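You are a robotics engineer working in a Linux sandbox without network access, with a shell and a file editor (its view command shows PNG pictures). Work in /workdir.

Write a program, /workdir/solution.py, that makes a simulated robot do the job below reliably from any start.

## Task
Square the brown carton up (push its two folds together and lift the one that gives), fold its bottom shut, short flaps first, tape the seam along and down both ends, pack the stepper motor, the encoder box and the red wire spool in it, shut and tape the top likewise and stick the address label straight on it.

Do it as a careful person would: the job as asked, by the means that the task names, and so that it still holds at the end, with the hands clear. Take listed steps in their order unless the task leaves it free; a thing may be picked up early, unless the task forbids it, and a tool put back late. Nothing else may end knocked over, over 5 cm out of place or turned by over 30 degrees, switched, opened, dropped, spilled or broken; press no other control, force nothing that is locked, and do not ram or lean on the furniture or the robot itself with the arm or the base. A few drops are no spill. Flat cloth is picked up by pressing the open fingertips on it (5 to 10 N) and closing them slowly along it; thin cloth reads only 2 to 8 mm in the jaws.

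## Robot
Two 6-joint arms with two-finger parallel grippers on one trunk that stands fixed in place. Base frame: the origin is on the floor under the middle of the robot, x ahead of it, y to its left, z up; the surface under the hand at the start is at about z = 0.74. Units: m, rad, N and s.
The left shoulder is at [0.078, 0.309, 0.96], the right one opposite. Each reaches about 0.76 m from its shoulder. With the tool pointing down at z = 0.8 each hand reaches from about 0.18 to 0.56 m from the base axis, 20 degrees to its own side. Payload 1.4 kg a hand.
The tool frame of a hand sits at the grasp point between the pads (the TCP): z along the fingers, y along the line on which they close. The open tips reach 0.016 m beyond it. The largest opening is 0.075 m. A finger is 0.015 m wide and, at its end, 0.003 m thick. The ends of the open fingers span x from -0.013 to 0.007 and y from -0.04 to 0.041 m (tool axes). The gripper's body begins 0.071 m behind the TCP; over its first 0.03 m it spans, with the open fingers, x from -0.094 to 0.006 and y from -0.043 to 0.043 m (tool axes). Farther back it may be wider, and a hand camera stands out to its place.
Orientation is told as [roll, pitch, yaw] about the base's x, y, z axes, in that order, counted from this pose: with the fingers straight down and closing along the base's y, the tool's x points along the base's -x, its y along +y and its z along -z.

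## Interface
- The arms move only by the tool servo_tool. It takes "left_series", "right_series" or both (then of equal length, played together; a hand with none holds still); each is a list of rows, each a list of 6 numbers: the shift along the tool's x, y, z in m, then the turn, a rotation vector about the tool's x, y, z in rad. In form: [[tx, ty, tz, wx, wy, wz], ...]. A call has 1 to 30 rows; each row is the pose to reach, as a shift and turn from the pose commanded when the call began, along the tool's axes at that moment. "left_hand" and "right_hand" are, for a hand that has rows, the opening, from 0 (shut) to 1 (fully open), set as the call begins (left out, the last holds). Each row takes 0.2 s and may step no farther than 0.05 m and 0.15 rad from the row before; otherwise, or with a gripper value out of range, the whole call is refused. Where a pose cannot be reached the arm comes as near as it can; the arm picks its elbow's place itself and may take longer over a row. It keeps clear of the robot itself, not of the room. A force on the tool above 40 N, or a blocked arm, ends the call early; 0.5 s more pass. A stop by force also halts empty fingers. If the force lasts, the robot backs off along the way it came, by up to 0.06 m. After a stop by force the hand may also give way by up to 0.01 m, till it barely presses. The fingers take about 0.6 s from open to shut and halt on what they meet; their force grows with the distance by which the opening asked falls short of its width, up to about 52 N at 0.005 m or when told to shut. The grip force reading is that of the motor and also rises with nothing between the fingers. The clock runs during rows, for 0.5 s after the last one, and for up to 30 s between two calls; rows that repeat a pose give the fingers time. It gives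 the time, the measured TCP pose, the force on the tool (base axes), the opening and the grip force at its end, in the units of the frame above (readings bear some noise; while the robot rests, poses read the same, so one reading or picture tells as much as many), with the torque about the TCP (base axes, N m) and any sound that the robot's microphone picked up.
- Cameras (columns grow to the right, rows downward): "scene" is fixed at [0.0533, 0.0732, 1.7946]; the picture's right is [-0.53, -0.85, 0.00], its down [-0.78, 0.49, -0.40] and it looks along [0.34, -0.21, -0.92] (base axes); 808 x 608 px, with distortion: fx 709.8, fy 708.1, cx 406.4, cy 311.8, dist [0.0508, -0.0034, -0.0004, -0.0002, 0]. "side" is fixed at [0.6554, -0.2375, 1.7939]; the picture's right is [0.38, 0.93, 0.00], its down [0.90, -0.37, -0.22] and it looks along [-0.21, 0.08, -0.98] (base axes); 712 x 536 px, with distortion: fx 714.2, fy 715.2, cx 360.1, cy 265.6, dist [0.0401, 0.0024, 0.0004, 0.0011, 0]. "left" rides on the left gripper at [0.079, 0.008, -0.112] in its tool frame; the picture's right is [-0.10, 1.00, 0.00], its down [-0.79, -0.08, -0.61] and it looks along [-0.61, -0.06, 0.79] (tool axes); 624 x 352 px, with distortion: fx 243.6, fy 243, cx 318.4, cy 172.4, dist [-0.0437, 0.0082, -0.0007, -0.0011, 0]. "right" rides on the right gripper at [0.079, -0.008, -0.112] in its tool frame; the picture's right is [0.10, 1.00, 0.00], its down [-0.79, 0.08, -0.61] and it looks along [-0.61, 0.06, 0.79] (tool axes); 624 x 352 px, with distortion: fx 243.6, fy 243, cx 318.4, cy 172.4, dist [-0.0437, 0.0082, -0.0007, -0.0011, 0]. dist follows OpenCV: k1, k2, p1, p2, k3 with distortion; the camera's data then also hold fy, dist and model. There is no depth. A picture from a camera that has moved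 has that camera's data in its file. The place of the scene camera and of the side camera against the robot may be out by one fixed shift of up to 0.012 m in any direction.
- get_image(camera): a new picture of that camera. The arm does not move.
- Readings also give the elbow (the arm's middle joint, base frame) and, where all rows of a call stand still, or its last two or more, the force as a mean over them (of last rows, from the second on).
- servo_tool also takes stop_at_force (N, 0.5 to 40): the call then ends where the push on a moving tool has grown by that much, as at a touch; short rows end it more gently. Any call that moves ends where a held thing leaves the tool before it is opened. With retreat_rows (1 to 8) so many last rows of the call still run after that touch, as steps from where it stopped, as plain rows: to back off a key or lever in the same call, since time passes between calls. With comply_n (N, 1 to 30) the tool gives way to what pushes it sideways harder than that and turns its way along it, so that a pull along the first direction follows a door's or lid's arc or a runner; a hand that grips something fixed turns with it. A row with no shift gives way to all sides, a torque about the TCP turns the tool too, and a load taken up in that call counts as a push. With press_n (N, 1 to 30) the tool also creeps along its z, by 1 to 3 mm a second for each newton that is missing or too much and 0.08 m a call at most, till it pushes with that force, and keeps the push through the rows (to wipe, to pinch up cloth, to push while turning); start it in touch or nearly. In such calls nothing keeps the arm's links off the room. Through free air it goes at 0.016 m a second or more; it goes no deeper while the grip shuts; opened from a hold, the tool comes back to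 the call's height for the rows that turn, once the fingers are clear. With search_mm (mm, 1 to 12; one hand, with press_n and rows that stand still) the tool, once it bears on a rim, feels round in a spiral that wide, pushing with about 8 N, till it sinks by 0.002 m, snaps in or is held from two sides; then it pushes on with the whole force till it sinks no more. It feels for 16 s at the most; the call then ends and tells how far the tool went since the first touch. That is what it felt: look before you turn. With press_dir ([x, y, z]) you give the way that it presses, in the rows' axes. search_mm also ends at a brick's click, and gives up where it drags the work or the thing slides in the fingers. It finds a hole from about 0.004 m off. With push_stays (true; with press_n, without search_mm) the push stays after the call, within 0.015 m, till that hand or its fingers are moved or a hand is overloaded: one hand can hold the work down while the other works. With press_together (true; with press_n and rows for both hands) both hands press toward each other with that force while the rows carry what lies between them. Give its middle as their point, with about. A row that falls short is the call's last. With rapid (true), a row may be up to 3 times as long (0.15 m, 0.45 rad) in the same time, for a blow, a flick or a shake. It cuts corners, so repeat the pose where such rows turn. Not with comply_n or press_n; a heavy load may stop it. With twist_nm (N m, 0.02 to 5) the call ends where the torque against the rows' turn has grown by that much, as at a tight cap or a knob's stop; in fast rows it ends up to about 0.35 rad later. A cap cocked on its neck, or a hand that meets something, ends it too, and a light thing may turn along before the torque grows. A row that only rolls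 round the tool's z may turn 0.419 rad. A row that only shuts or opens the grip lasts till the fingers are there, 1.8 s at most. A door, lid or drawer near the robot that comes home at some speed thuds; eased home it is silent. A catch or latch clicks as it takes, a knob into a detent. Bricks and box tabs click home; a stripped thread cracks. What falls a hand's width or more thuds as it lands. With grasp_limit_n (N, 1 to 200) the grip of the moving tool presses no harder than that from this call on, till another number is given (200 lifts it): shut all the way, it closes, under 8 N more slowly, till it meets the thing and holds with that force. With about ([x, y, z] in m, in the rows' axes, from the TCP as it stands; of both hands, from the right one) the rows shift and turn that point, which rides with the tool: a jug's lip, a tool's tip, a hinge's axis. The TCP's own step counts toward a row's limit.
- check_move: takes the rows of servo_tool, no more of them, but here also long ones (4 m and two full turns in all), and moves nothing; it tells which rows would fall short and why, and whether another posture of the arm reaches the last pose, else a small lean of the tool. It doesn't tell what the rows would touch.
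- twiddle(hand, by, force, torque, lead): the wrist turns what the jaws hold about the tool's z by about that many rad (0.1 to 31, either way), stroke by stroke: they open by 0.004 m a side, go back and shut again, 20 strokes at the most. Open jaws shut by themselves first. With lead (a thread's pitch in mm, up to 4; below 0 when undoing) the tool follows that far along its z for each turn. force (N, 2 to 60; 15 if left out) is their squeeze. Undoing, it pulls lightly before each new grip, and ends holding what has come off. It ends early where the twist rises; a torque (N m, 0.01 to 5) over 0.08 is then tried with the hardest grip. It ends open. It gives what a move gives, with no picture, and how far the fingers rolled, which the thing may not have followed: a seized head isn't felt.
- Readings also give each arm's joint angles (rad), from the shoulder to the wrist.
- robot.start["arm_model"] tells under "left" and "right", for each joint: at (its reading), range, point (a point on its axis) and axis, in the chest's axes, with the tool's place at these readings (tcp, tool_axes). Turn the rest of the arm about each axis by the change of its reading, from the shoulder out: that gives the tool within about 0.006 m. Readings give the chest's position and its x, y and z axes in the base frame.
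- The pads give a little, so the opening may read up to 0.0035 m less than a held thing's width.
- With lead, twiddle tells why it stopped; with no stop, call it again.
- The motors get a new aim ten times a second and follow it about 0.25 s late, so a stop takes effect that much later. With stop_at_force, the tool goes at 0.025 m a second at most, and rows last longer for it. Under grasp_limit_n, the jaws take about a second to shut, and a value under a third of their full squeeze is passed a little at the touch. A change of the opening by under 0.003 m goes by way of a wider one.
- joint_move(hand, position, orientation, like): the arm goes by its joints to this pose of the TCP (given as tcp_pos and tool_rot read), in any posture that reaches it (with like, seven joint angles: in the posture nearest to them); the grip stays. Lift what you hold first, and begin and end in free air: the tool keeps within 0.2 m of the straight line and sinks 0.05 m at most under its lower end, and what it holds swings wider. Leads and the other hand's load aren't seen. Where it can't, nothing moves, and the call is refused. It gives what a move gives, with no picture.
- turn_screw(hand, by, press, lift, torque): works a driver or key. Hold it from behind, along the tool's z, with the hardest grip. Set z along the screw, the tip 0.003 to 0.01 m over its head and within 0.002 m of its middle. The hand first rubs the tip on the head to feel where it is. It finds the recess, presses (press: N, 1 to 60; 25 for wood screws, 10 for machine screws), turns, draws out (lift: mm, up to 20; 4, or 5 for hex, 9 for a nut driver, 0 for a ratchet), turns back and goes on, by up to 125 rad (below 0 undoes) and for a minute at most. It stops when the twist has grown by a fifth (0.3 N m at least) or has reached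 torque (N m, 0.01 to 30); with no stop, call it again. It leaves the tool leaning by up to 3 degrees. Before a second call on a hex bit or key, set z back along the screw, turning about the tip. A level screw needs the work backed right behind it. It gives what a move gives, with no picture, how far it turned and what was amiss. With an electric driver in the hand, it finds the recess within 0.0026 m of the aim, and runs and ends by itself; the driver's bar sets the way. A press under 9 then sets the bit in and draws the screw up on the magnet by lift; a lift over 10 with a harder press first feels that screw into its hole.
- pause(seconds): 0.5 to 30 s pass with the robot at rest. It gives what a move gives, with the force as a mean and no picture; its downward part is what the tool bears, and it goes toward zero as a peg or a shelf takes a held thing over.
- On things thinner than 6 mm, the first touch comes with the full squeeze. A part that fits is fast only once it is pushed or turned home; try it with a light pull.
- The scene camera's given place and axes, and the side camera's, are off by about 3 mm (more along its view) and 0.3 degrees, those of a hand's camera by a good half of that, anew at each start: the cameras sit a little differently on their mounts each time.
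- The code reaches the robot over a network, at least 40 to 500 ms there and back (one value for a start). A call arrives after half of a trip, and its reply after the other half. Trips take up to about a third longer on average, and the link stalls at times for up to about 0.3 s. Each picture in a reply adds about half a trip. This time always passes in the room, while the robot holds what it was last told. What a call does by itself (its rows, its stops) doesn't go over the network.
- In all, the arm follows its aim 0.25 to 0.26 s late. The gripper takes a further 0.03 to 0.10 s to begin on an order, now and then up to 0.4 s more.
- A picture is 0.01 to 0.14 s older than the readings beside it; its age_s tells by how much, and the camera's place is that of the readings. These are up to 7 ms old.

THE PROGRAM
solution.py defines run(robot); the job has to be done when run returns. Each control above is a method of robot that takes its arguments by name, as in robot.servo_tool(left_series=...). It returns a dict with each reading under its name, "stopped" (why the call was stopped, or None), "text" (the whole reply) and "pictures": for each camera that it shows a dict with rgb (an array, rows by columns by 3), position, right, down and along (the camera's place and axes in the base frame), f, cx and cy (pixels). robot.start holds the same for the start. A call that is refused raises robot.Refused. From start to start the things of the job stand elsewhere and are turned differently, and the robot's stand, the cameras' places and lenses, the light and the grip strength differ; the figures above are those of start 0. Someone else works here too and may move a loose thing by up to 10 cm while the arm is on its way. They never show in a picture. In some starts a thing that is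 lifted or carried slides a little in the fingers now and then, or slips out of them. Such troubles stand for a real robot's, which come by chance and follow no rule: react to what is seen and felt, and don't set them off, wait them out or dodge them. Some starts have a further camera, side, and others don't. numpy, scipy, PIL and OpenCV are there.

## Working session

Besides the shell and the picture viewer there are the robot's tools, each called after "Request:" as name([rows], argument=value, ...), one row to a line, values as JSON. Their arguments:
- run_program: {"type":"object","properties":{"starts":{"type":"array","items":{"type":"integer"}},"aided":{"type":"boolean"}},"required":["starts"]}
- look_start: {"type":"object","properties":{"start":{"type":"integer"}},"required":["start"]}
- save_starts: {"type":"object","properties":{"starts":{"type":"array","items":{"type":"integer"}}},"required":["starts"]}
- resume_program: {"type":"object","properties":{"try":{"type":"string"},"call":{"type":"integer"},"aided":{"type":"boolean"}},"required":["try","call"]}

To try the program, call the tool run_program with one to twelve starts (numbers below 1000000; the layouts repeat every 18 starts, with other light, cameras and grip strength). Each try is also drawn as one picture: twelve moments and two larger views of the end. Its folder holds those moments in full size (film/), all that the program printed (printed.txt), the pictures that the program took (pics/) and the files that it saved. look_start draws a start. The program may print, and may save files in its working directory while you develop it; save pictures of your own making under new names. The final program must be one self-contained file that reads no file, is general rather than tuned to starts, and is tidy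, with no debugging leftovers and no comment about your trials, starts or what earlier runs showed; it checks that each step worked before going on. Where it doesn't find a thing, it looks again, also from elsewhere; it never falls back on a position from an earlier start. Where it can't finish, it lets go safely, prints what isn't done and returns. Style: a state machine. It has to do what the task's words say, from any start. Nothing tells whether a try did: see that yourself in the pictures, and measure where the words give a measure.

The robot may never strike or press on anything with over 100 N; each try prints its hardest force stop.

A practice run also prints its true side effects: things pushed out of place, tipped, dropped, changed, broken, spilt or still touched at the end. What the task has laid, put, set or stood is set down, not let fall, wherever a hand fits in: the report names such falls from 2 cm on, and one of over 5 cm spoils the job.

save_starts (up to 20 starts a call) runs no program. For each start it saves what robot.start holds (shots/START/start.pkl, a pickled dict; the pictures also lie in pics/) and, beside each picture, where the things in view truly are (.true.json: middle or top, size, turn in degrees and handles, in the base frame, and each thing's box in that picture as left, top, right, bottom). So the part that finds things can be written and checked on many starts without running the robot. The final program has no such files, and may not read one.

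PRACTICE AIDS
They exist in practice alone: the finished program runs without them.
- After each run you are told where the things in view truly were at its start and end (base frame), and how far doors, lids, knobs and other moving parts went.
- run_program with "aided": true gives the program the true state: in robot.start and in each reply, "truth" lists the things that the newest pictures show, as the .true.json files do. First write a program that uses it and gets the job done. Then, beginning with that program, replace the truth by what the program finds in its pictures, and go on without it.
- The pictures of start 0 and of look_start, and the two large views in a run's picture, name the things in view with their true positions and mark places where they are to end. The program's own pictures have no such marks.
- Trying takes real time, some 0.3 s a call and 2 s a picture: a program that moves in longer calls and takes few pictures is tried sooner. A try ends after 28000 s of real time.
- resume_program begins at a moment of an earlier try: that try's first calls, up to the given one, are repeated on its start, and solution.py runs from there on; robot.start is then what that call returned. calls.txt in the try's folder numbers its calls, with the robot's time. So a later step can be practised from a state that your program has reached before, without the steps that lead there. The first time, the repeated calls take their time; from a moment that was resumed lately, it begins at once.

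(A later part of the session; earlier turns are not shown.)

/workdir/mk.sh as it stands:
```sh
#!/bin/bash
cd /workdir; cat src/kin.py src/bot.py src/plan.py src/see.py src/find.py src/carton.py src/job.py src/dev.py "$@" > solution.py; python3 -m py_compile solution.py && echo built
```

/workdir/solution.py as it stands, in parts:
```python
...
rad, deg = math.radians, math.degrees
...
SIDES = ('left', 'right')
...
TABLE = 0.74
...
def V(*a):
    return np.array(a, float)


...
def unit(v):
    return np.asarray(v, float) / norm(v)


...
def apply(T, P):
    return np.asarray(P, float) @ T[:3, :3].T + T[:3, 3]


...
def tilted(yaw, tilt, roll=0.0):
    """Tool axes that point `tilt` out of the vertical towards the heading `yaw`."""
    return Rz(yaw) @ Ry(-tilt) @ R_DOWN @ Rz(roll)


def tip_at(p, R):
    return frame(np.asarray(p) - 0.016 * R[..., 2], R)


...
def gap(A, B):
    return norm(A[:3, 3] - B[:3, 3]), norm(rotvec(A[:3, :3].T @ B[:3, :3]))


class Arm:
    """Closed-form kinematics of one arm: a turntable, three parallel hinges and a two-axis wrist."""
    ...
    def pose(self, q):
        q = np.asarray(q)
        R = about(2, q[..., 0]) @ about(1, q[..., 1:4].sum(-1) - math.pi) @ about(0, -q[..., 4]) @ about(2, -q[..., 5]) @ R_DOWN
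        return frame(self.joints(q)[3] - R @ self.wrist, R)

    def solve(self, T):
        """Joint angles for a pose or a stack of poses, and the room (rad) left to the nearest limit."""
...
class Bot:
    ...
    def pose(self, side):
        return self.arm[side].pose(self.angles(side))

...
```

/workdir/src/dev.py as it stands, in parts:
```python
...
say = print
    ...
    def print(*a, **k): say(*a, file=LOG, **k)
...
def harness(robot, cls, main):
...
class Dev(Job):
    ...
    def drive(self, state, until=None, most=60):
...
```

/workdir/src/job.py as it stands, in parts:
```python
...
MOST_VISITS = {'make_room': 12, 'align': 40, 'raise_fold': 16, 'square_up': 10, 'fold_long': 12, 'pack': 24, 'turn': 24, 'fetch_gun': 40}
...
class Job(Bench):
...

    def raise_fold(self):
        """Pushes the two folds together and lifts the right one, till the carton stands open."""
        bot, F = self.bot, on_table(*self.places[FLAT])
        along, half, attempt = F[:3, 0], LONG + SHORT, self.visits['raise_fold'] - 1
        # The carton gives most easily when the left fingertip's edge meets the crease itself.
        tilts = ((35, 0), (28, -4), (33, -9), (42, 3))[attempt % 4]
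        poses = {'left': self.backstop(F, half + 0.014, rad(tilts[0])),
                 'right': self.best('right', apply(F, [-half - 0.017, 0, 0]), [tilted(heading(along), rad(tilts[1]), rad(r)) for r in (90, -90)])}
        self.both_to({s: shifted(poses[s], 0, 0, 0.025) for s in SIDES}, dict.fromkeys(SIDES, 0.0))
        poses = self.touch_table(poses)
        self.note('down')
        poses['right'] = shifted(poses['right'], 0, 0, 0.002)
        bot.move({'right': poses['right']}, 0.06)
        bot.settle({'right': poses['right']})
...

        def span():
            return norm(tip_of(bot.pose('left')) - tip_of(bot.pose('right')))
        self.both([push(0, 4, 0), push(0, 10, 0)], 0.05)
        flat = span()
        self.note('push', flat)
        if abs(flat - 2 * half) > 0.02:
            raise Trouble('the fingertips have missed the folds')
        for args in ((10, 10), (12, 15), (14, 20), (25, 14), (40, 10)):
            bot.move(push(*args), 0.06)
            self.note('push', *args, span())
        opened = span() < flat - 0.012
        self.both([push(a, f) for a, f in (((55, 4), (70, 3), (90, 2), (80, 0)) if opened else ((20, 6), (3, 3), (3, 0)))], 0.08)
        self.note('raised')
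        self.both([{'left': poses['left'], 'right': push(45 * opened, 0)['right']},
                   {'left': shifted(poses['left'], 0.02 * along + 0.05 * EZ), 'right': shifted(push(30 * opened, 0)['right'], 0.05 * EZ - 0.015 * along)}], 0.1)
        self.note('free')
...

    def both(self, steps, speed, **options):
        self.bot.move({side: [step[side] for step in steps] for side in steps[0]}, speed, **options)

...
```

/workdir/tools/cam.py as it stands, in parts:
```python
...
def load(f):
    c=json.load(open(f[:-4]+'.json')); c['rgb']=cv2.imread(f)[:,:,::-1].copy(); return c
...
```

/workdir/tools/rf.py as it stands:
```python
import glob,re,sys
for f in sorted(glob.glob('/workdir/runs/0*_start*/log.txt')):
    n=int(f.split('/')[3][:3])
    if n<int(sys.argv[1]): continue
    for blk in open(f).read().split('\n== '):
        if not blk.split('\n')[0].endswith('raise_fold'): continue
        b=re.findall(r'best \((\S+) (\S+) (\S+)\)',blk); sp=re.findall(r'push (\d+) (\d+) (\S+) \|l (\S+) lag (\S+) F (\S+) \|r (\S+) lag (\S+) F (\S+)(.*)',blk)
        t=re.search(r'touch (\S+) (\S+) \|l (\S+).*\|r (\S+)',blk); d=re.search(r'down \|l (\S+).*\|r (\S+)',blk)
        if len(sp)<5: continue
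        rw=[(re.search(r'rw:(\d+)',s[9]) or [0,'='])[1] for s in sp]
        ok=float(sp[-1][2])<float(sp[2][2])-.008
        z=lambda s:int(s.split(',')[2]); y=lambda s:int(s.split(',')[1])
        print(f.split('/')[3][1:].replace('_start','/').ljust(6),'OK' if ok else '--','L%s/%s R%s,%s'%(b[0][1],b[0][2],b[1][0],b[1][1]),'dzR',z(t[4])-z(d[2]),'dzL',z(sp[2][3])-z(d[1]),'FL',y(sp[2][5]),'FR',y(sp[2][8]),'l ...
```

View /workdir/v/a.png

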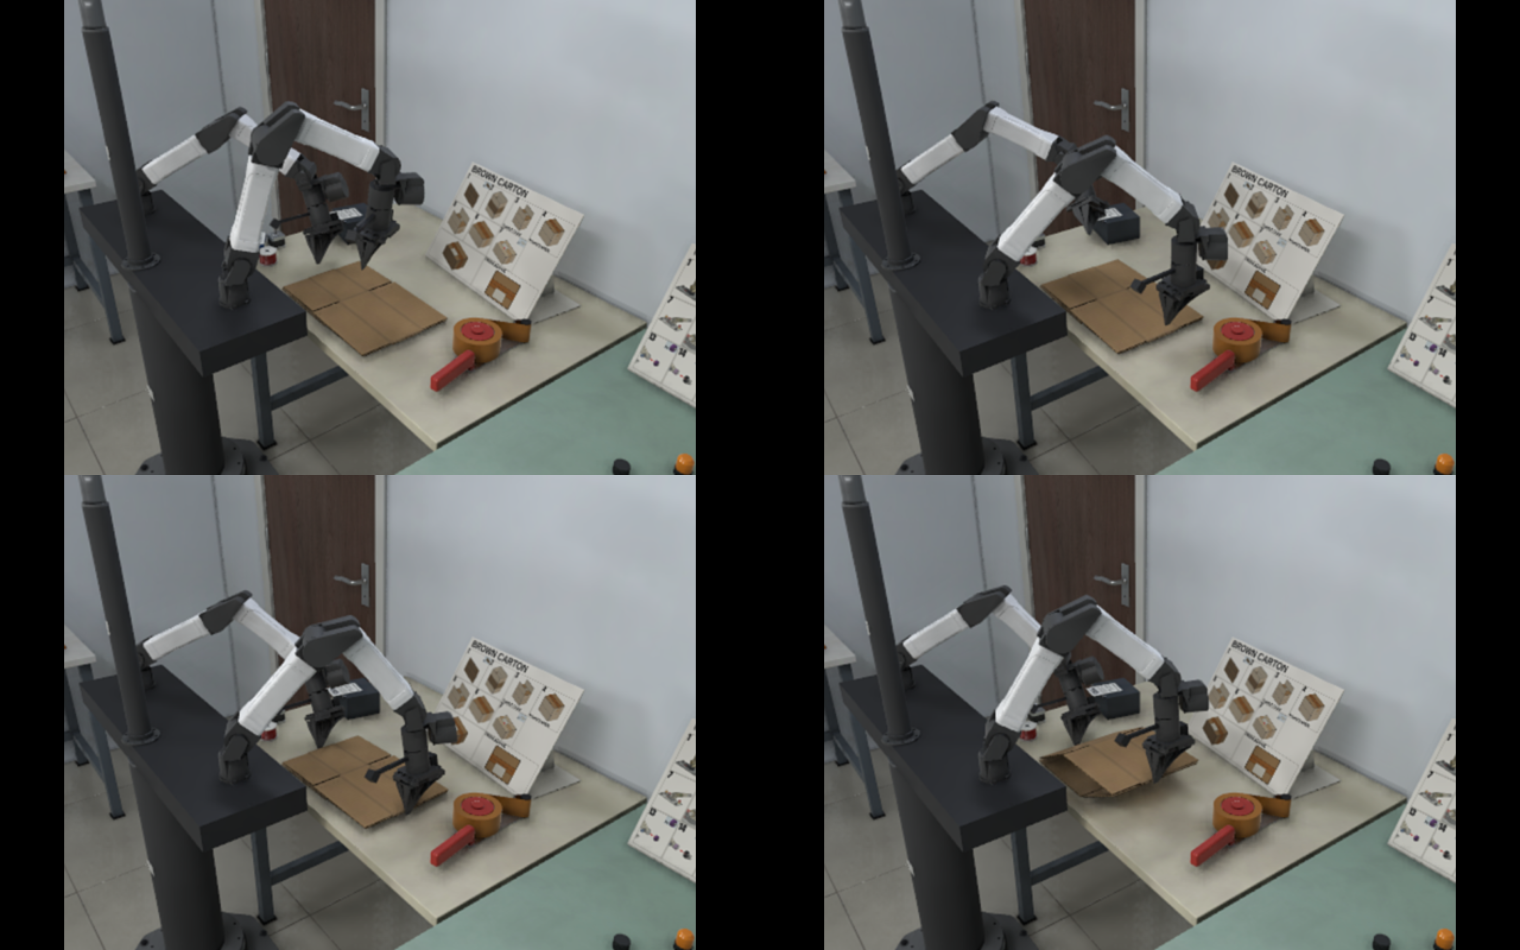

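```bash
cd /workdir && cp -r src old/src_065 && n=$(grep -n "def backstop" src/job.py | cut -d: -f1); sed -n "$n,$((n+62))p" src/job.py | grep -n "#D\|note\|print" ; grep -n "def best" -A10 src/job.py | grep "print\|note"; ls -t exp | head -3; cat exp/$(ls -t exp | head -1) | head -30; python3 tools/rf.py 50 | tail -50
```

```text
26:        self.note('down')
31:        self.note('touch', *[tip_of(bot.pose(s)) - tip_of(poses[s]) for s in SIDES])
43:        self.note('push', flat)
48:            self.note('push', *args, span())
51:        self.note('raised')
54:        self.note('free')
1297-        self.note('best', describe(poses[best]), marks[best])
g2.py
g1.py
p1.py
def run(robot): harness(robot, Dev, main)
def main(j):
    b=j.bot; j.drive('survey','make_room'); j.park('left'); home=j.gun_home; j.TROUBLES=12
    j.carton=Carton(STANDING,True,np.r_[1.2,.3,0,0,[math.pi/2]*4])
    for k in range(3):
        b.tag='take'; j.take_gun(); grasp=b.holding['right'].grasp
        lean=(55,95,80,70,100,60)[(START+k)%6]; roll=(0,0,12,-12,-8,8)[(START+k)%6]
        P=np.array([on_table(*(home[:2]+[dx,.09]),rad(h))@frame(R=Rx(rad(roll)))@gun_at(np.eye(4),V(0,0,.05),lean)@grasp for h in range(100+20*k,200,10) for dx in (.04,0,-.05)])
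        m=j.limb('right').rate(P,j.obstacles('right'))[1]; i=np.argmax(np.minimum(m,.3)-.003*np.arange(len(m))); print('drop',lean,roll,100+10*(i//3),m[i])
        j.travel('right',P[i],speed=.16); b.grip({'right':OPEN},8,grasp_limit_n=200)
        b.move({'right':shifted(b.pose('right'),-.06*b.pose('right')[:3,2]+.05*EZ)},.1); b.grip({'right':0},5)
        j.places.pop(FLAT,None); j.recover(); j.visits.clear(); j.drive('fetch_gun','turn')
        t=b.robot.truth['red tape gun']; say(k,j.visits['fetch_gun'],j.gun_lost,t['centre'],t['yaw'],t['tilt'])
        if j.gun_lost: break
50/7   OK L27/-89 R-87,4 dzR 2 dzL 2 FL 23 FR -14 lag -76 83 zR 43 2 2 17 29
50/8   OK L27/-89 R-87,4 dzR -1 dzL 1 FL 17 FR -16 lag -80 91 zR 44 2 2 5 32
50/9   OK L35/-89 R0,0 dzR 2 dzL 2 FL 18 FR -19 lag -60 82 zR 46 = = 18 28
51/108 OK L35/-89 R0,0 dzR 2 dzL 3 FL 20 FR -19 lag -65 82 zR 44 2 2 18 29
51/109 OK L35/-89 R0,0 dzR 3 dzL 3 FL 18 FR -20 lag -59 79 zR 46 = = = =
51/110 OK L35/-89 R0,0 dzR 2 dzL 3 FL 22 FR -16 lag -65 82 zR 43 = = = =
51/111 OK L35/-89 R0,0 dzR 2 dzL 3 FL 19 FR -19 lag -62 83 zR 45 = = 18 30
51/112 OK L35/-89 R0,0 dzR 1 dzL 1 FL 19 FR -17 lag -65 84 zR 48 2 2 19 30
51/113 OK L35/-89 R0,0 dzR 1 dzL 2 FL 14 FR -14 lag -71 87 zR 47 2 2 19 30
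51/114 OK L35/-89 R0,0 dzR 1 dzL 2 FL 18 FR -17 lag -68 86 zR 45 = = = =
51/115 OK L35/-89 R0,0 dzR 1 dzL 3 FL 19 FR -16 lag -70 86 zR 43 2 2 2 30
51/118 OK L35/-89 R0,0 dzR 1 dzL 2 FL 20 FR -18 lag -62 86 zR 44 2 2 17 28
51/120 -- L35/-89 R0,0 dzR 1 dzL 4 FL 26 FR -17 lag -72 89 zR 45 = = = =
51/120 -- L27/-89 R-91,4 dzR 5 dzL 4 FL 8 FR -17 lag -78 89 zR 42 = = = =
51/120 -- L33/-89 R-91,8 dzR 7 dzL 4 FL 14 FR -17 lag -74 88 zR 44 = = = =
51/120 -- L42/-89 R87,3 dzR 0 dzL 3 FL 12 FR -14 lag -59 90 zR 41 = = = =
51/120 OK L35/-89 R0,0 dzR 2 dzL 2 FL 24 FR -18 lag -72 89 zR 45 = = = =
51/123 OK L35/-89 R0,0 dzR 1 dzL 2 FL 21 FR -16 lag -71 84 zR 42 2 2 17 30
51/125 -- L35/-89 R0,0 dzR 2 dzL 3 FL 14 FR -18 lag -71 88 zR 42 2 2 2 2
51/125 -- L27/-89 R-90,4 dzR 5 dzL 3 FL 24 FR -16 lag -75 88 zR 42 2 2 2 2
51/125 -- L33/-89 R-90,8 dzR 7 dzL 3 FL 19 FR -13 lag -73 88 zR 42 2 2 2 2
51/125 OK L42/-89 R89,3 dzR 3 dzL 2 FL 13 FR -16 lag -58 86 zR 44 2 3 17 29
52/126 OK L35/-89 R0,0 dzR 2 dzL 3 FL 19 FR -19 lag -65 82 zR 46 = = = =
52/127 OK L35/-89 R0,0 dzR 3 dzL 2 FL 20 FR -19 lag -60 79 zR 45 2 2 17 27
52/128 OK L35/-89 R0,0 dzR 2 dzL 3 FL 17 FR -17 lag -65 83 zR 45 = = = =
52/129 OK L35/-89 R0,0 dzR 2 dzL 3 FL 18 FR -18 lag -62 84 zR 46 2 2 18 31
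52/130 OK L35/-89 R0,0 dzR 2 dzL 3 FL 19 FR -16 lag -67 84 zR 45 2 2 18 30
52/132 OK L35/-89 R0,0 dzR 1 dzL 3 FL 18 FR -18 lag -72 88 zR 44 2 2 4 30
52/134 OK L35/-89 R0,0 dzR -1 dzL 3 FL 18 FR -17 lag -72 91 zR 44 2 2 2 31
52/135 OK L35/-89 R0,0 dzR 2 dzL 2 FL 19 FR -21 lag -60 80 zR 46 2 2 18 29
52/137 OK L35/-89 R0,0 dzR 1 dzL 3 FL 16 FR -20 lag -65 81 zR 43 = = = =
52/138 -- L35/-89 R0,0 dzR 3 dzL 3 FL 20 FR -13 lag -71 89 zR 46 = = = =
52/138 OK L27/-89 R-91,4 dzR 2 dzL 2 FL 18 FR -14 lag -77 84 zR 44 = = = =
52/139 OK L35/-89 R0,0 dzR 2 dzL 2 FL 21 FR -13 lag -71 85 zR 44 2 2 18 30
52/142 OK L35/-89 R0,0 dzR 2 dzL 2 FL 22 FR -16 lag -65 84 zR 45 = = = =
54/200 OK L35/-89 R0,0 dzR 3 dzL 3 FL 18 FR -18 lag -65 82 zR 46 = = 18 29
54/202 OK L35/-89 R0,0 dzR 0 dzL 3 FL 16 FR -16 lag -66 84 zR 45 2 2 18 31
54/203 OK L35/-89 R0,0 dzR 2 dzL 1 FL 24 FR -17 lag -72 89 zR 44 = = = =
54/204 OK L35/-89 R0,0 dzR 3 dzL 3 FL 12 FR -18 lag -71 87 zR 42 = = = =
54/206 -- L35/-89 R0,0 dzR -1 dzL 2 FL 18 FR -15 lag -69 90 zR 43 2 2 2 2
54/206 OK L27/-89 R-86,4 dzR -1 dzL 2 FL 20 FR -18 lag -78 89 zR 46 2 2 2 30
54/207 OK L35/-89 R0,0 dzR 1 dzL 2 FL 17 FR -19 lag -59 81 zR 44 = = 18 29
54/209 OK L35/-89 R0,0 dzR 2 dzL 3 FL 19 FR -18 lag -65 81 zR 45 = = = =
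54/210 -- L35/-89 R0,0 dzR 0 dzL 3 FL 14 FR -15 lag -71 89 zR 42 2 2 2 2
54/210 -- L27/-89 R-91,4 dzR 3 dzL 4 FL 13 FR -19 lag -77 88 zR 42 2 2 2 2
54/210 OK L33/-89 R-91,8 dzR 4 dzL 2 FL 16 FR -15 lag -73 84 zR 42 2 2 17 29
54/212 OK L35/-89 R0,0 dzR 3 dzL 3 FL 19 FR -15 lag -70 86 zR 43 2 2 2 30
54/213 OK L35/-89 R0,0 dzR 2 dzL 3 FL 12 FR -17 lag -71 88 zR 45 2 2 3 30
54/214 OK L35/-89 R0,0 dzR 2 dzL 3 FL 19 FR -17 lag -65 85 zR 45 = = = =
54/216 OK L35/-89 R0,0 dzR 3 dzL 1 FL 22 FR -18 lag -65 83 zR 44 2 2 18 29
```

```bash
cd /workdir && grep -n "STIFFNESS =" solution.py; sed -n 106,124p solution.py; cat > tools/stiff.py <<'E'
import pickle,glob,sys,types
import numpy as np, math
exec(open('/workdir/old/final_065.py').read())
np.set_printoptions(precision=0,suppress=True,linewidth=200)
st=pickle.load(open(sorted(glob.glob('/workdir/shots/*/start.pkl'))[0],'rb'))
arm={s:Arm(st,s) for s in SIDES}
def lag(s,T,f):
    a=arm[s]; q=a.solve(T)[0]; p=(0,0,.016); here=apply(a.pose(q),p)
    J=np.array([(apply(a.pose(q+d),p)-here)/1e-4 for d in 1e-4*np.eye(6)])
    dq=J@f/a.STIFFNESS
    return gap(T,a.pose(q+dq))[0]*1e3, (J@unit(f))*dq*1e3
for x,y in ((.37,-.341),(.345,-.341),(.37,-.25),(.37,-.19),(.42,-.19),(.33,-.15),(.495,-.19)):
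    print(x,y)
    for t in (0,15,30):
        T=tip_at(V(x,y-.15,TABLE+.045),tilted(math.pi/2,rad(t),rad(-90))); l,j=lag('right',T,V(0,15,1)); print('  R',t,round(l),j,end='')
    print()
    for t in (28,35,45):
        T=tip_at(V(x,y+.19,TABLE),tilted(-math.pi/2,rad(t),rad(-90))); l,j=lag('left',T,V(0,-15,-5)); print('  L',t,round(l),j,end='')
    print()
E
python3 tools/stiff.py; grep -h "blocked\|STOPPED" runs/05*/log.txt | sed 's/#[0-9]* //; s/[0-9]\+/N/g' | sort | uniq -c | sort -rn | head -5; grep -A14 "raise_fold" runs/054_start210/log.txt | grep "push\|touch" | head -8 | cut -c1-190; python3 tools/rf.py 30 | awk '{split($1,a,"/"); l=a[2]%18; n[l]++; if($2=="OK")k[l]++} END{for(l=0;l<18;l++) printf "%d:%d/%d ",l,k[l],n[l]}'
```

```text
141:    STIFFNESS = V(80, 80, 80, 10, 10, 10)
def axes_zy(z, y):
    z = unit(z)
    y = unit(y - z * (z @ y))
    return np.column_stack([np.cross(y, z), y, z])


def tilted(yaw, tilt, roll=0.0):
    """Tool axes that point `tilt` out of the vertical towards the heading `yaw`."""
    return Rz(yaw) @ Ry(-tilt) @ R_DOWN @ Rz(roll)


def tip_at(p, R):
    return frame(np.asarray(p) - 0.016 * R[..., 2], R)


def tip_of(T):
    return apply(T, [0, 0, 0.016])


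0.37 -0.341
  R 0 94 [18.  1. 10. 32. 34.  3.]  R 15 92 [18.  2. 12. 42. 24.  3.]  R 30 82 [18.  2. 12. 43. 12.  2.]
  L 28 72 [17.  0.  4. 30.  5.  1.]  L 35 63 [17.  0.  4. 23.  3.  1.]  L 45 49 [17.  0.  4. 13.  1.  1.]
0.345 -0.341
  R 0 96 [15.  1. 11. 37. 31.  3.]  R 15 94 [15.  2. 14. 46. 21.  3.]  R 30 84 [15.  2. 14. 47. 10.  2.]
  L 28 74 [14.  0.  5. 32.  4.  1.]  L 35 64 [14.  0.  5. 24.  2.  1.]  L 45 50 [14.  0.  5. 14.  0.  1.]
0.37 -0.25
  R 0 77 [18.  0.  3. 11. 44.  3.]  R 15 79 [18.  1.  7. 22. 34.  3.]  R 30 74 [18.  1.  9. 28. 19.  2.]
  L 28 67 [17.  0.  4. 23.  9.  1.]  L 35 57 [17.  0.  4. 17.  5.  1.]  L 45 44 [17.  0.  3. 10.  2.  1.]
0.37 -0.19
  R 0 67 [18.  0.  0.  2. 49.  3.]  R 15 69 [18.  0.  3.  9. 42.  3.]  R 30 66 [18.  1.  5. 16. 26.  2.]
  L 28 62 [17.  0.  3. 18. 12.  1.]  L 35 52 [17.  0.  3. 13.  8.  1.]  L 45 39 [17.  0.  2.  7.  3.  1.]
0.42 -0.19
  R 0 73 [24.  0.  0.  1. 49.  3.]  R 15 73 [24.  0.  2.  6. 43.  3.]  R 30 67 [24.  0.  4. 12. 29.  2.]
  L 28 63 [23.  0.  2. 15. 13.  1.]  L 35 54 [23.  0.  1. 11.  9.  1.]  L 45 42 [23.  1.  1.  6.  4.  1.]
0.33 -0.15
  R 0 62 [14.  0.  0.  0. 50.  3.]  R 15 62 [14.  0.  1.  4. 45.  3.]  R 30 60 [14.  0.  4. 11. 30.  2.]
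  L 28 59 [13.  0.  4. 16. 13.  1.]  L 35 48 [13.  0.  3. 11.  9.  1.]  L 45 35 [13.  0.  2.  6.  4.  1.]
0.495 -0.19
  R 0 84 [35.  0.  0.  1. 49.  3.]  R 15 82 [35.  0.  1.  4. 45.  3.]  R 30 74 [35.  0.  2.  8. 32.  2.]
  L 28 69 [34.  1.  0. 12. 15.  1.]  L 35 61 [34.  1.  0.  9. 10.  1.]  L 45 52 [34.  1.  0.  5.  5.  1.]
     37 STOPPED in row N (left hand): the held thing left the tool; th
      7 STOPPED in row N (right hand): the held thing left the tool; t
      5 STOPPED in row N (right hand): the held thing left the tool; 
      4 fold_far: a move ended early: stopped in row N (right hand): the arm was blocked (hand on something outside); the commanded pose is now the measured one
      4 STOPPED in row N (right hand): the arm was blocked (hand on s
#86 touch 1,-1,0 2,33,-2 |l 409,-148,740 lag -1,2,-11 F -2,3,3 |r 397,-526,744 lag -1,18,3 F 2,-5,0 |C403,-253,742 y-91 t0 rw:2 
#87 push 0.372 |l 407,-151,741 lag -9,-29,4 F -2,9,3 |r 398,-523,746 lag -15,56,-3 F -2,-7,0 |C404,-253,742 y-91 t0 rw:2 
#88 push 10 10 0.372 |l 407,-151,740 lag -9,-29,4 F -1,10,4 |r 395,-521,773 lag -10,55,1 F -1,-10,-2 |C403,-252,750 y-92 t4 rw:2 
#89 push 12 15 0.369 |l 407,-152,741 lag -12,-52,23 F -6,20,5 |r 396,-518,782 lag -18,81,1 F 4,-16,0 |C403,-252,753 y-92 t6 rw:2 
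#90 push 14 20 0.365 |l 407,-154,743 lag -19,-71,41 F 6,14,4 |r 395,-517,786 lag -19,89,3 F 0,-15,-1 |C403,-252,754 y-92 t6 rw:2 
#91 push 25 14 0.368 |l 407,-152,741 lag -12,-46,18 F 1,10,5 |r 397,-512,817 lag -15,79,0 F 2,-15,1 |C403,-251,763 y-91 t11 rw:2 
#92 push 40 10 0.370 |l 407,-151,741 lag -9,-29,3 F 3,5,4 |r 402,-504,852 lag -13,68,-5 F -1,-13,0 |C405,-248,773 y-91 t17 rw:2 
#105 touch -1,-1,0 2,30,1 |l 406,-134,739 lag 0,2,-13 F -4,4,4 |r 400,-516,746 lag -3,22,0 F 1,-6,0 |C404,-240,743 y-91 t0 rw:2 
0:0/0 1:0/0 2:0/0 3:0/0 4:0/0 5:0/0 6:0/0 7:0/0 8:0/0 9:0/0 10:0/0 11:0/0 12:0/0 13:0/0 14:0/0 15:0/0 16:0/0 17:0/0 Traceback (most recent call last):
  File "/workdir/tools/rf.py", line 13, in <module>
    print(f.split('/')[3][1:].replace('_start','/').ljust(6),'OK' if ok else '--','L%s/%s R%s,%s'%(b[0][1],b[0][2],b[1][0],b[1][1]),'dzR',z(t[4])-z(d[2]),'dzL',z(sp[2][3])-z(d[1]),'FL',y(sp[2][5]),'FR',y(sp[2][8]),'lag',y(sp[2][4]),y(sp[2][7]),'zR',z(sp[2][6])-z(d[2]),' '.join(rw[:4]))
                                                                                                   ~^^^
IndexError: list index out of range
```

```bash
cd /workdir && python3 - <<'E'
s=open('src/job.py').read()
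a=s.index('    def raise_fold'); b=s.index('    def both(')
f=s[a:b]
print(f[f.index("        for args in"):][:700])
f=f.replace("((35, 0), (28, -4), (33, -9), (42, 3))[attempt % 4]","((35, 0), (42, 0), (48, 0), (38, 10))[attempt % 4]")
f=f.replace("((10, 10), (12, 15), (14, 20), (25, 14), (40, 10))","((10, 10), (12, 15), (14, 20), (14, 24), (14, 28), (25, 14), (40, 10))")
open('exp/r1.py','w').write("class X(Dev):\n"+f+'''
def run(robot): harness(robot, X, main)
def main(j):
    MOST_VISITS['raise_fold']=5
    j.drive('survey','square_up'); say('attempts',j.visits['raise_fold'])
''')
E
./mk.sh exp/r1.py
```

```text
        for args in ((10, 10), (12, 15), (14, 20), (25, 14), (40, 10)):
            bot.move(push(*args), 0.06)
            self.note('push', *args, span())
        opened = span() < flat - 0.012
        self.both([push(a, f) for a, f in (((55, 4), (70, 3), (90, 2), (80, 0)) if opened else ((20, 6), (3, 3), (3, 0)))], 0.08)
        self.note('raised')
        self.both([{'left': poses['left'], 'right': push(45 * opened, 0)['right']},
                   {'left': shifted(poses['left'], 0.02 * along + 0.05 * EZ), 'right': shifted(push(30 * opened, 0)['right'], 0.05 * EZ - 0.015 * along)}], 0.1)
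        self.note('free')
        if not opened:
            return 'align'
        self.carton = Car
built
```

Request:
run_program(starts=[269,251,125,120,258], aided=true)

```text
start 269: the program ran to its end; ended at 266 s after 166 calls; force stops 0; side effects: none; picture: runs/067_start269/film.png
truly, at the start (base frame, m): brown carton middle [0.433, -0.271, 0.742], turned -92.0 degrees; stepper motor middle [0.468, -0.033, 0.77], turned 161.0 degrees; brown carton inside top [0.393, -0.269, 0.823], turned -92.0 degrees; encoder box middle [0.378, -0.033, 0.762], turned 1.0 degrees; red wire spool middle [0.334, -0.102, 0.759], turned -93.0 degrees; address label middle [0.565, 0.02, 0.815], turned -101.0 degrees; brown carton left bottom flap middle [0.352, -0.238, 0.748], turned to 0.0 degrees (shut 90.0, open 0.0); brown carton front bottom flap middle [0.347, -0.268, 0.742], turned to 0.0 degrees (shut 90.0, open 0.0); brown carton left wall middle [0.434, -0.241, 0.748], turned to 2.0 degrees (shut 90.0, open 0.0); brown carton back bottom flap middle [0.341, -0.428, 0.751], turned to 0.0 degrees (shut 90.0, open 0.0); brown carton right bottom flap middle [0.344, -0.458, 0.745], turned to -0.0 degrees (shut 90.0, open 0.0); brown carton back wall middle [0.427, -0.431, 0.751], turned to 178.0 degrees (shut 90.0, open 0.0); brown carton left top flap middle [0.516, -0.244, 0.748], turned to 0.0 degrees (shut 90.0, open 0.0); brown carton front top flap middle [0.519, -0.274, 0.742], turned to 0.0 degrees (shut 90.0, open 0.0); brown carton right wall middle [0.426, -0.461, 0.745], turned to 2.0 degrees (shut 90.0, open 0.0); brown carton back top flap middle [0.514, -0.434, 0.751], turned to 0.0 degrees (shut 90.0, open 0.0)
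truly, at the end (base frame, m): brown carton middle [0.385, -0.249, 0.742], turned -90.0 degrees; stepper motor middle [0.459, 0.089, 0.77], turned 74.0 degrees; brown carton inside top [0.345, -0.249, 0.823], turned -90.0 degrees; encoder box middle [0.303, 0.087, 0.762], turned 60.0 degrees; red wire spool middle [0.292, 0.013, 0.759], turned -38.0 degrees; address label middle [0.565, 0.02, 0.815], turned -101.0 degrees; brown carton left wall middle [0.385, -0.21, 0.781], turned to 26.6 degrees (shut 90.0, open 0.0); brown carton left bottom flap middle [0.303, -0.209, 0.781], turned to 0.2 degrees (shut 90.0, open 0.0); brown carton left top flap middle [0.467, -0.21, 0.781], turned to 0.0 degrees (shut 90.0, open 0.0); brown carton right wall middle [0.383, -0.431, 0.778], turned to 26.6 degrees (shut 90.0, open 0.0); brown carton back wall middle [0.384, -0.392, 0.817], turned to 153.4 degrees (shut 90.0, open 0.0); brown carton right bottom flap middle [0.301, -0.431, 0.778], turned to -0.1 degrees (shut 90.0, open 0.0); brown carton back bottom flap middle [0.297, -0.391, 0.817], turned to 0.1 degrees (shut 90.0, open 0.0); brown carton right top flap middle [0.466, -0.432, 0.778], turned to -0.1 degrees (shut 90.0, open 0.0); brown carton back top flap middle [0.47, -0.393, 0.817], turned to 0.1 degrees (shut 90.0, open 0.0); brown carton front bottom flap middle [0.298, -0.248, 0.742], turned to 0.1 degrees (shut 90.0, open 0.0)
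truly, parts that move: brown carton left bottom flap turns from 90 (shut) to 0 (open) degrees: 0 at the start, 0 to 0.4 on the way, 0.2 at the end; brown carton front bottom flap turns from 90 (shut) to 0 (open) degrees: 0 at the start, 0 to 0.1 on the way, 0.1 at the end; brown carton left wall turns from 90 (shut) to 0 (open) degrees: 2 at the start, 2 to 82.5 on the way, 26.6 at the end; brown carton back bottom flap turns from 90 (shut) to 0 (open) degrees: 0 at the start, 0 to 0.1 on the way, 0.1 at the end; brown carton right bottom flap turns from 90 (shut) to 0 (open) degrees: -0 at the start, -0.1 to -0 on the way, -0.1 at the end; brown carton back wall turns from 90 (shut) to 0 (open) degrees: 178 at the start, 97.5 to 178 on the way, 153.4 at the end; brown carton left top flap turns from 90 (shut) to 0 (open) degrees: 0 at the start, 0 to 0 on the way, 0 at the end; brown carton front top flap turns from 90 (shut) to 0 (open) degrees: 0 at the start, 0 to 0.1 on the way, 0 at the end
attempts 2

start 251: the program ran to its end; ended at 294 s after 151 calls; force stops 0; side effects: none; picture: runs/067_start251/film.png
truly, at the start (base frame, m): brown carton middle [0.433, -0.271, 0.742], turned -92.0 degrees; stepper motor middle [0.468, -0.033, 0.77], turned 161.0 degrees; brown carton inside top [0.393, -0.269, 0.823], turned -92.0 degrees; encoder box middle [0.378, -0.033, 0.762], turned 1.0 degrees; red wire spool middle [0.334, -0.102, 0.759], turned -92.0 degrees; address label middle [0.565, 0.02, 0.815], turned -101.0 degrees; brown carton front bottom flap middle [0.347, -0.268, 0.742], turned to 0.0 degrees (shut 90.0, open 0.0); brown carton left bottom flap middle [0.352, -0.238, 0.748], turned to 0.0 degrees (shut 90.0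, open 0.0); brown carton back bottom flap middle [0.341, -0.427, 0.751], turned to 0.0 degrees (shut 90.0, open 0.0); brown carton left wall middle [0.434, -0.241, 0.748], turned to 2.0 degrees (shut 90.0, open 0.0); brown carton right bottom flap middle [0.344, -0.458, 0.745], turned to -0.0 degrees (shut 90.0, open 0.0); brown carton back wall middle [0.428, -0.43, 0.751], turned to 178.0 degrees (shut 90.0, open 0.0); brown carton right wall middle [0.426, -0.461, 0.745], turned to 2.0 degrees (shut 90.0, open 0.0); brown carton left top flap middle [0.516, -0.243, 0.748], turned to 0.0 degrees (shut 90.0, open 0.0); brown carton front top flap middle [0.519, -0.274, 0.742], turned to 0.0 degrees (shut 90.0, open 0.0); brown carton back top flap middle [0.514, -0.433, 0.751], turned to 0.0 degrees (shut 90.0, open 0.0)
truly, at the end (base frame, m): brown carton middle [0.383, -0.242, 0.742], turned -90.0 degrees; stepper motor middle [0.442, 0.087, 0.77], turned -121.0 degrees; brown carton inside top [0.344, -0.242, 0.823], turned -90.0 degrees; encoder box middle [0.377, 0.08, 0.762], turned 14.0 degrees; red wire spool middle [0.304, 0.052, 0.759], turned -24.0 degrees; address label middle [0.565, 0.02, 0.815], turned -101.0 degrees; brown carton left wall middle [0.384, -0.203, 0.781], turned to 26.1 degrees (shut 90.0, open 0.0); brown carton left bottom flap middle [0.301, -0.203, 0.781], turned to 0.2 degrees (shut 90.0, open 0.0); brown carton left top flap middle [0.466, -0.204, 0.781], turned to 0.0 degrees (shut 90.0, open 0.0); brown carton right wall middle [0.382, -0.425, 0.777], turned to 26.1 degrees (shut 90.0, open 0.0); brown carton back wall middle [0.383, -0.386, 0.816], turned to 153.9 degrees (shut 90.0, open 0.0); brown carton right bottom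 flap middle [0.3, -0.424, 0.777], turned to -0.1 degrees (shut 90.0, open 0.0); brown carton back bottom flap middle [0.296, -0.385, 0.816], turned to 0.1 degrees (shut 90.0, open 0.0); brown carton right top flap middle [0.465, -0.425, 0.777], turned to -0.1 degrees (shut 90.0, open 0.0); brown carton back top flap middle [0.469, -0.386, 0.816], turned to 0.1 degrees (shut 90.0, open 0.0); brown carton front bottom flap middle [0.297, -0.242, 0.742], turned to 0.1 degrees (shut 90.0, open 0.0)
truly, parts that move: brown carton front bottom flap turns from 90 (shut) to 0 (open) degrees: 0 at the start, 0 to 0.1 on the way, 0.1 at the end; brown carton left bottom flap turns from 90 (shut) to 0 (open) degrees: 0 at the start, 0 to 0.4 on the way, 0.2 at the end; brown carton back bottom flap turns from 90 (shut) to 0 (open) degrees: 0 at the start, 0 to 0.1 on the way, 0.1 at the end; brown carton left wall turns from 90 (shut) to 0 (open) degrees: 2 at the start, 2 to 81.8 on the way, 26.1 at the end; brown carton right bottom flap turns from 90 (shut) to 0 (open) degrees: -0 at the start, -0.1 to -0 on the way, -0.1 at the end; brown carton back wall turns from 90 (shut) to 0 (open) degrees: 178 at the start, 98.2 to 178 on the way, 153.9 at the end; brown carton right wall turns from 90 (shut) to 0 (open) degrees: 2 at the start, 2 to 81.8 on the way, 26.1 at the end; brown carton left top flap turns from 90 (shut) to 0 (open) degrees: 0 at the start, 0 to 0 on the way, 0 at the end
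attempts 2

start 125: the program ran to its end; ended at 347 s after 216 calls; force stops 0; side effects: none; picture: runs/067_start125/film.png
truly, at the start (base frame, m): brown carton middle [0.433, -0.271, 0.742], turned -92.0 degrees; stepper motor middle [0.468, -0.033, 0.77], turned 161.0 degrees; brown carton inside top [0.393, -0.269, 0.823], turned -92.0 degrees; encoder box middle [0.378, -0.033, 0.762], turned 1.0 degrees; red wire spool middle [0.334, -0.102, 0.759], turned -93.0 degrees; address label middle [0.565, 0.02, 0.815], turned -101.0 degrees; brown carton left bottom flap middle [0.352, -0.238, 0.748], turned to 0.0 degrees (shut 90.0, open 0.0); brown carton front bottom flap middle [0.347, -0.268, 0.742], turned to 0.0 degrees (shut 90.0, open 0.0); brown carton back bottom flap middle [0.341, -0.428, 0.751], turned to 0.0 degrees (shut 90.0, open 0.0); brown carton left wall middle [0.434, -0.241, 0.748], turned to 2.0 degrees (shut 90.0, open 0.0); brown carton right bottom flap middle [0.344, -0.458, 0.745], turned to -0.0 degrees (shut 90.0, open 0.0); brown carton back wall middle [0.427, -0.431, 0.751], turned to 178.0 degrees (shut 90.0, open 0.0); brown carton right wall middle [0.426, -0.461, 0.745], turned to 2.0 degrees (shut 90.0, open 0.0); brown carton left top flap middle [0.516, -0.244, 0.748], turned to 0.0 degrees (shut 90.0, open 0.0); brown carton front top flap middle [0.519, -0.274, 0.742], turned to 0.0 degrees (shut 90.0, open 0.0); brown carton back top flap middle [0.514, -0.434, 0.751], turned to 0.0 degrees (shut 90.0, open 0.0)
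truly, at the end (base frame, m): brown carton middle [0.389, -0.244, 0.742], turned -90.0 degrees; stepper motor middle [0.437, 0.068, 0.77], turned -132.0 degrees; brown carton inside top [0.349, -0.244, 0.823], turned -90.0 degrees; encoder box middle [0.368, 0.087, 0.779], turned 0.0 degrees; red wire spool middle [0.303, 0.049, 0.759], turned -25.0 degrees; address label middle [0.565, 0.02, 0.815], turned -101.0 degrees; brown carton left wall middle [0.389, -0.204, 0.781], turned to 26.5 degrees (shut 90.0, open 0.0); brown carton left bottom flap middle [0.307, -0.204, 0.781], turned to 0.2 degrees (shut 90.0, open 0.0); brown carton left top flap middle [0.471, -0.205, 0.781], turned to 0.0 degrees (shut 90.0, open 0.0); brown carton right wall middle [0.388, -0.426, 0.778], turned to 26.5 degrees (shut 90.0, open 0.0); brown carton back wall middle [0.388, -0.387, 0.817], turned to 153.5 degrees (shut 90.0, open 0.0); brown carton right bottom flap middle [0.306, -0.426, 0.778], turned to -0.1 degrees (shut 90.0, open 0.0); brown carton back bottom flap middle [0.302, -0.386, 0.817], turned to 0.1 degrees (shut 90.0, open 0.0); brown carton right top flap middle [0.47, -0.426, 0.778], turned to -0.0 degrees (shut 90.0, open 0.0); brown carton back top flap middle [0.474, -0.387, 0.817], turned to 0.1 degrees (shut 90.0, open 0.0); brown carton front bottom flap middle [0.302, -0.243, 0.742], turned to 0.1 degrees (shut 90.0, open 0.0)
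truly, parts that move: brown carton left bottom flap turns from 90 (shut) to 0 (open) degrees: 0 at the start, 0 to 0.4 on the way, 0.2 at the end; brown carton front bottom flap turns from 90 (shut) to 0 (open) degrees: 0 at the start, 0 to 0.1 on the way, 0.1 at the end; brown carton back bottom flap turns from 90 (shut) to 0 (open) degrees: 0 at the start, 0 to 0.1 on the way, 0.1 at the end; brown carton left wall turns from 90 (shut) to 0 (open) degrees: 2 at the start, 2 to 82.5 on the way, 26.5 at the end; brown carton right bottom flap turns from 90 (shut) to 0 (open) degrees: -0 at the start, -0.1 to -0 on the way, -0.1 at the end; brown carton back wall turns from 90 (shut) to 0 (open) degrees: 178 at the start, 97.5 to 178 on the way, 153.5 at the end; brown carton right wall turns from 90 (shut) to 0 (open) degrees: 2 at the start, 2 to 82.5 on the way, 26.5 at the end; brown carton left top flap turns from 90 (shut) to 0 (open) degrees: 0 at the start, 0 to 0 on the way, 0 at the end
attempts 2

start 120: the program ran to its end; ended at 152 s after 79 calls; force stops 0; side effects: none; picture: runs/067_start120/film.png
truly, at the start (base frame, m): brown carton middle [0.402, -0.271, 0.742], turned -92.0 degrees; stepper motor middle [0.625, -0.117, 0.77], turned -54.0 degrees; brown carton inside top [0.363, -0.27, 0.823], turned -92.0 degrees; encoder box middle [0.34, 0.026, 0.762], turned -14.0 degrees; red wire spool middle [0.429, -0.054, 0.759], turned 79.0 degrees; address label middle [0.569, 0.0, 0.815], turned -69.0 degrees; brown carton front bottom flap middle [0.316, -0.268, 0.742], turned to 0.0 degrees (shut 90.0, open 0.0); brown carton left bottom flap middle [0.321, -0.238, 0.748], turned to 0.0 degrees (shut 90.0, open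 0.0); brown carton back bottom flap middle [0.311, -0.428, 0.751], turned to 0.0 degrees (shut 90.0, open 0.0); brown carton left wall middle [0.403, -0.241, 0.748], turned to 2.0 degrees (shut 90.0, open 0.0); brown carton back wall middle [0.397, -0.431, 0.751], turned to 178.0 degrees (shut 90.0, open 0.0); brown carton left top flap middle [0.486, -0.243, 0.748], turned to 0.0 degrees (shut 90.0, open 0.0); brown carton front top flap middle [0.489, -0.274, 0.742], turned to 0.0 degrees (shut 90.0, open 0.0); brown carton back top flap middle [0.483, -0.433, 0.751], turned to 0.0 degrees (shut 90.0, open 0.0); red tape gun middle [0.494, -0.661, 0.769], turned 10.0 degrees
truly, at the end (base frame, m): brown carton middle [0.402, -0.255, 0.742], turned -91.0 degrees; stepper motor middle [0.625, -0.117, 0.77], turned -54.0 degrees; brown carton inside top [0.363, -0.254, 0.823], turned -91.0 degrees; encoder box middle [0.316, 0.048, 0.762], turned -46.0 degrees; red wire spool middle [0.38, 0.084, 0.759], turned -112.0 degrees; address label middle [0.569, 0.0, 0.815], turned -69.0 degrees; brown carton left wall middle [0.403, -0.215, 0.781], turned to 26.3 degrees (shut 90.0, open 0.0); brown carton left top flap middle [0.486, -0.217, 0.781], turned to 0.0 degrees (shut 90.0, open 0.0); brown carton left bottom flap middle [0.321, -0.213, 0.781], turned to 0.0 degrees (shut 90.0, open 0.0); brown carton right wall middle [0.398, -0.437, 0.777], turned to 26.3 degrees (shut 90.0, open 0.0); brown carton back wall middle [0.399, -0.398, 0.817], turned to 153.7 degrees (shut 90.0, open 0.0); brown carton right bottom flap middle [0.316, -0.435, 0.777], turned to -0.0 degrees (shut 90.0, open 0.0); brown carton back top flap middle [0.485, -0.4, 0.817], turned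 to 0.0 degrees (shut 90.0, open 0.0); brown carton back bottom flap middle [0.313, -0.396, 0.817], turned to 0.0 degrees (shut 90.0, open 0.0); brown carton front top flap middle [0.489, -0.257, 0.742], turned to 0.0 degrees (shut 90.0, open 0.0); brown carton front bottom flap middle [0.316, -0.253, 0.742], turned to 0.1 degrees (shut 90.0, open 0.0)
truly, parts that move: brown carton front bottom flap turns from 90 (shut) to 0 (open) degrees: 0 at the start, 0 to 0.1 on the way, 0.1 at the end; brown carton left bottom flap turns from 90 (shut) to 0 (open) degrees: 0 at the start, 0 to 0 on the way, 0 at the end; brown carton back bottom flap turns from 90 (shut) to 0 (open) degrees: 0 at the start, 0 to 0 on the way, 0 at the end; brown carton left wall turns from 90 (shut) to 0 (open) degrees: 2 at the start, 2 to 82.1 on the way, 26.3 at the end; brown carton back wall turns from 90 (shut) to 0 (open) degrees: 178 at the start, 97.9 to 178 on the way, 153.7 at the end; brown carton left top flap turns from 90 (shut) to 0 (open) degrees: 0 at the start, 0 to 0 on the way, 0 at the end; brown carton front top flap turns from 90 (shut) to 0 (open) degrees: 0 at the start, 0 to 0 on the way, 0 at the end; brown carton back top flap turns from 90 (shut) to 0 (open) degrees: 0 at the start, 0 to 0 on the way, 0 at the end
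attempts 1

start 258: the program ran to its end; ended at 96 s after 52 calls; force stops 0; side effects: none; picture: runs/067_start258/film.png
truly, at the start (base frame, m): brown carton middle [0.468, -0.158, 0.742], turned -98.0 degrees; stepper motor middle [0.332, 0.115, 0.77], turned 41.0 degrees; brown carton inside top [0.429, -0.152, 0.823], turned -98.0 degrees; encoder box middle [0.535, 0.058, 0.762], turned -140.0 degrees; red wire spool middle [0.627, -0.021, 0.759], turned -4.0 degrees; address label middle [0.625, 0.092, 0.815], turned -88.0 degrees; brown carton back bottom flap middle [0.361, -0.304, 0.751], turned to 0.0 degrees (shut 90.0, open 0.0); brown carton front bottom flap middle [0.382, -0.146, 0.742], turned to 0.0 degrees (shut 90.0, open 0.0); brown carton left bottom flap middle [0.39, -0.117, 0.748], turned to 0.0 degrees (shut 90.0, open 0.0); brown carton back wall middle [0.446, -0.316, 0.751], turned to 178.0 degrees (shut 90.0, open 0.0); brown carton left wall middle [0.472, -0.128, 0.748], turned to 2.0 degrees (shut 90.0, open 0.0); brown carton back top flap middle [0.532, -0.328, 0.751], turned to 0.0 degrees (shut 90.0, open 0.0); brown carton front top flap middle [0.554, -0.169, 0.742], turned to 0.0 degrees (shut 90.0, open 0.0); brown carton left top flap middle [0.554, -0.139, 0.748], turned to 0.0 degrees (shut 90.0, open 0.0); label feeder middle [0.66, 0.093, 0.777], turned -88.0 degrees; red tape gun middle [0.494, -0.561, 0.769], turned 10.0 degrees
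truly, at the end (base frame, m): brown carton middle [0.427, -0.149, 0.742], turned -89.0 degrees; stepper motor middle [0.332, 0.115, 0.77], turned 41.0 degrees; brown carton inside top [0.388, -0.15, 0.823], turned -89.0 degrees; encoder box middle [0.535, 0.058, 0.762], turned -140.0 degrees; red wire spool middle [0.627, -0.021, 0.759], turned -4.0 degrees; address label middle [0.625, 0.092, 0.815], turned -88.0 degrees; brown carton left wall middle [0.427, -0.11, 0.781], turned to 26.3 degrees (shut 90.0, open 0.0); brown carton left bottom flap middle [0.344, -0.111, 0.781], turned to 0.0 degrees (shut 90.0, open 0.0); brown carton left top flap middle [0.509, -0.109, 0.781], turned to 0.0 degrees (shut 90.0, open 0.0); brown carton right wall middle [0.429, -0.332, 0.777], turned to 26.3 degrees (shut 90.0, open 0.0); brown carton back wall middle [0.429, -0.292, 0.817], turned to 153.7 degrees (shut 90.0, open 0.0); brown carton right bottom flap middle [0.347, -0.332, 0.777], turned to -0.0 degrees (shut 90.0, open 0.0); brown carton back bottom flap middle [0.342, -0.293, 0.817], turned to 0.0 degrees (shut 90.0, open 0.0); brown carton back top flap middle [0.515, -0.292, 0.817], turned to -0.0 degrees (shut 90.0, open 0.0); brown carton front bottom flap middle [0.341, -0.15, 0.742], turned to 0.1 degrees (shut 90.0, open 0.0); brown carton front top flap middle [0.514, -0.148, 0.742], turned to 0.2 degrees (shut 90.0, open 0.0)
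truly, parts that move: brown carton back bottom flap turns from 90 (shut) to 0 (open) degrees: 0 at the start, 0 to 0 on the way, 0 at the end; brown carton front bottom flap turns from 90 (shut) to 0 (open) degrees: 0 at the start, 0 to 0.1 on the way, 0.1 at the end; brown carton left bottom flap turns from 90 (shut) to 0 (open) degrees: 0 at the start, 0 to 0 on the way, 0 at the end; brown carton back wall turns from 90 (shut) to 0 (open) degrees: 178 at the start, 97 to 178 on the way, 153.7 at the end; brown carton left wall turns from 90 (shut) to 0 (open) degrees: 2 at the start, 2 to 83 on the way, 26.3 at the end; brown carton back top flap turns from 90 (shut) to 0 (open) degrees: 0 at the start, 0 to 0 on the way, -0 at the end; brown carton front top flap turns from 90 (shut) to 0 (open) degrees: 0 at the start, 0 to 0.2 on the way, 0.2 at the end; brown carton left top flap turns from 90 (shut) to 0 (open) degrees: 0 at the start, 0 to 0 on the way, 0 at the end
attempts 1
```

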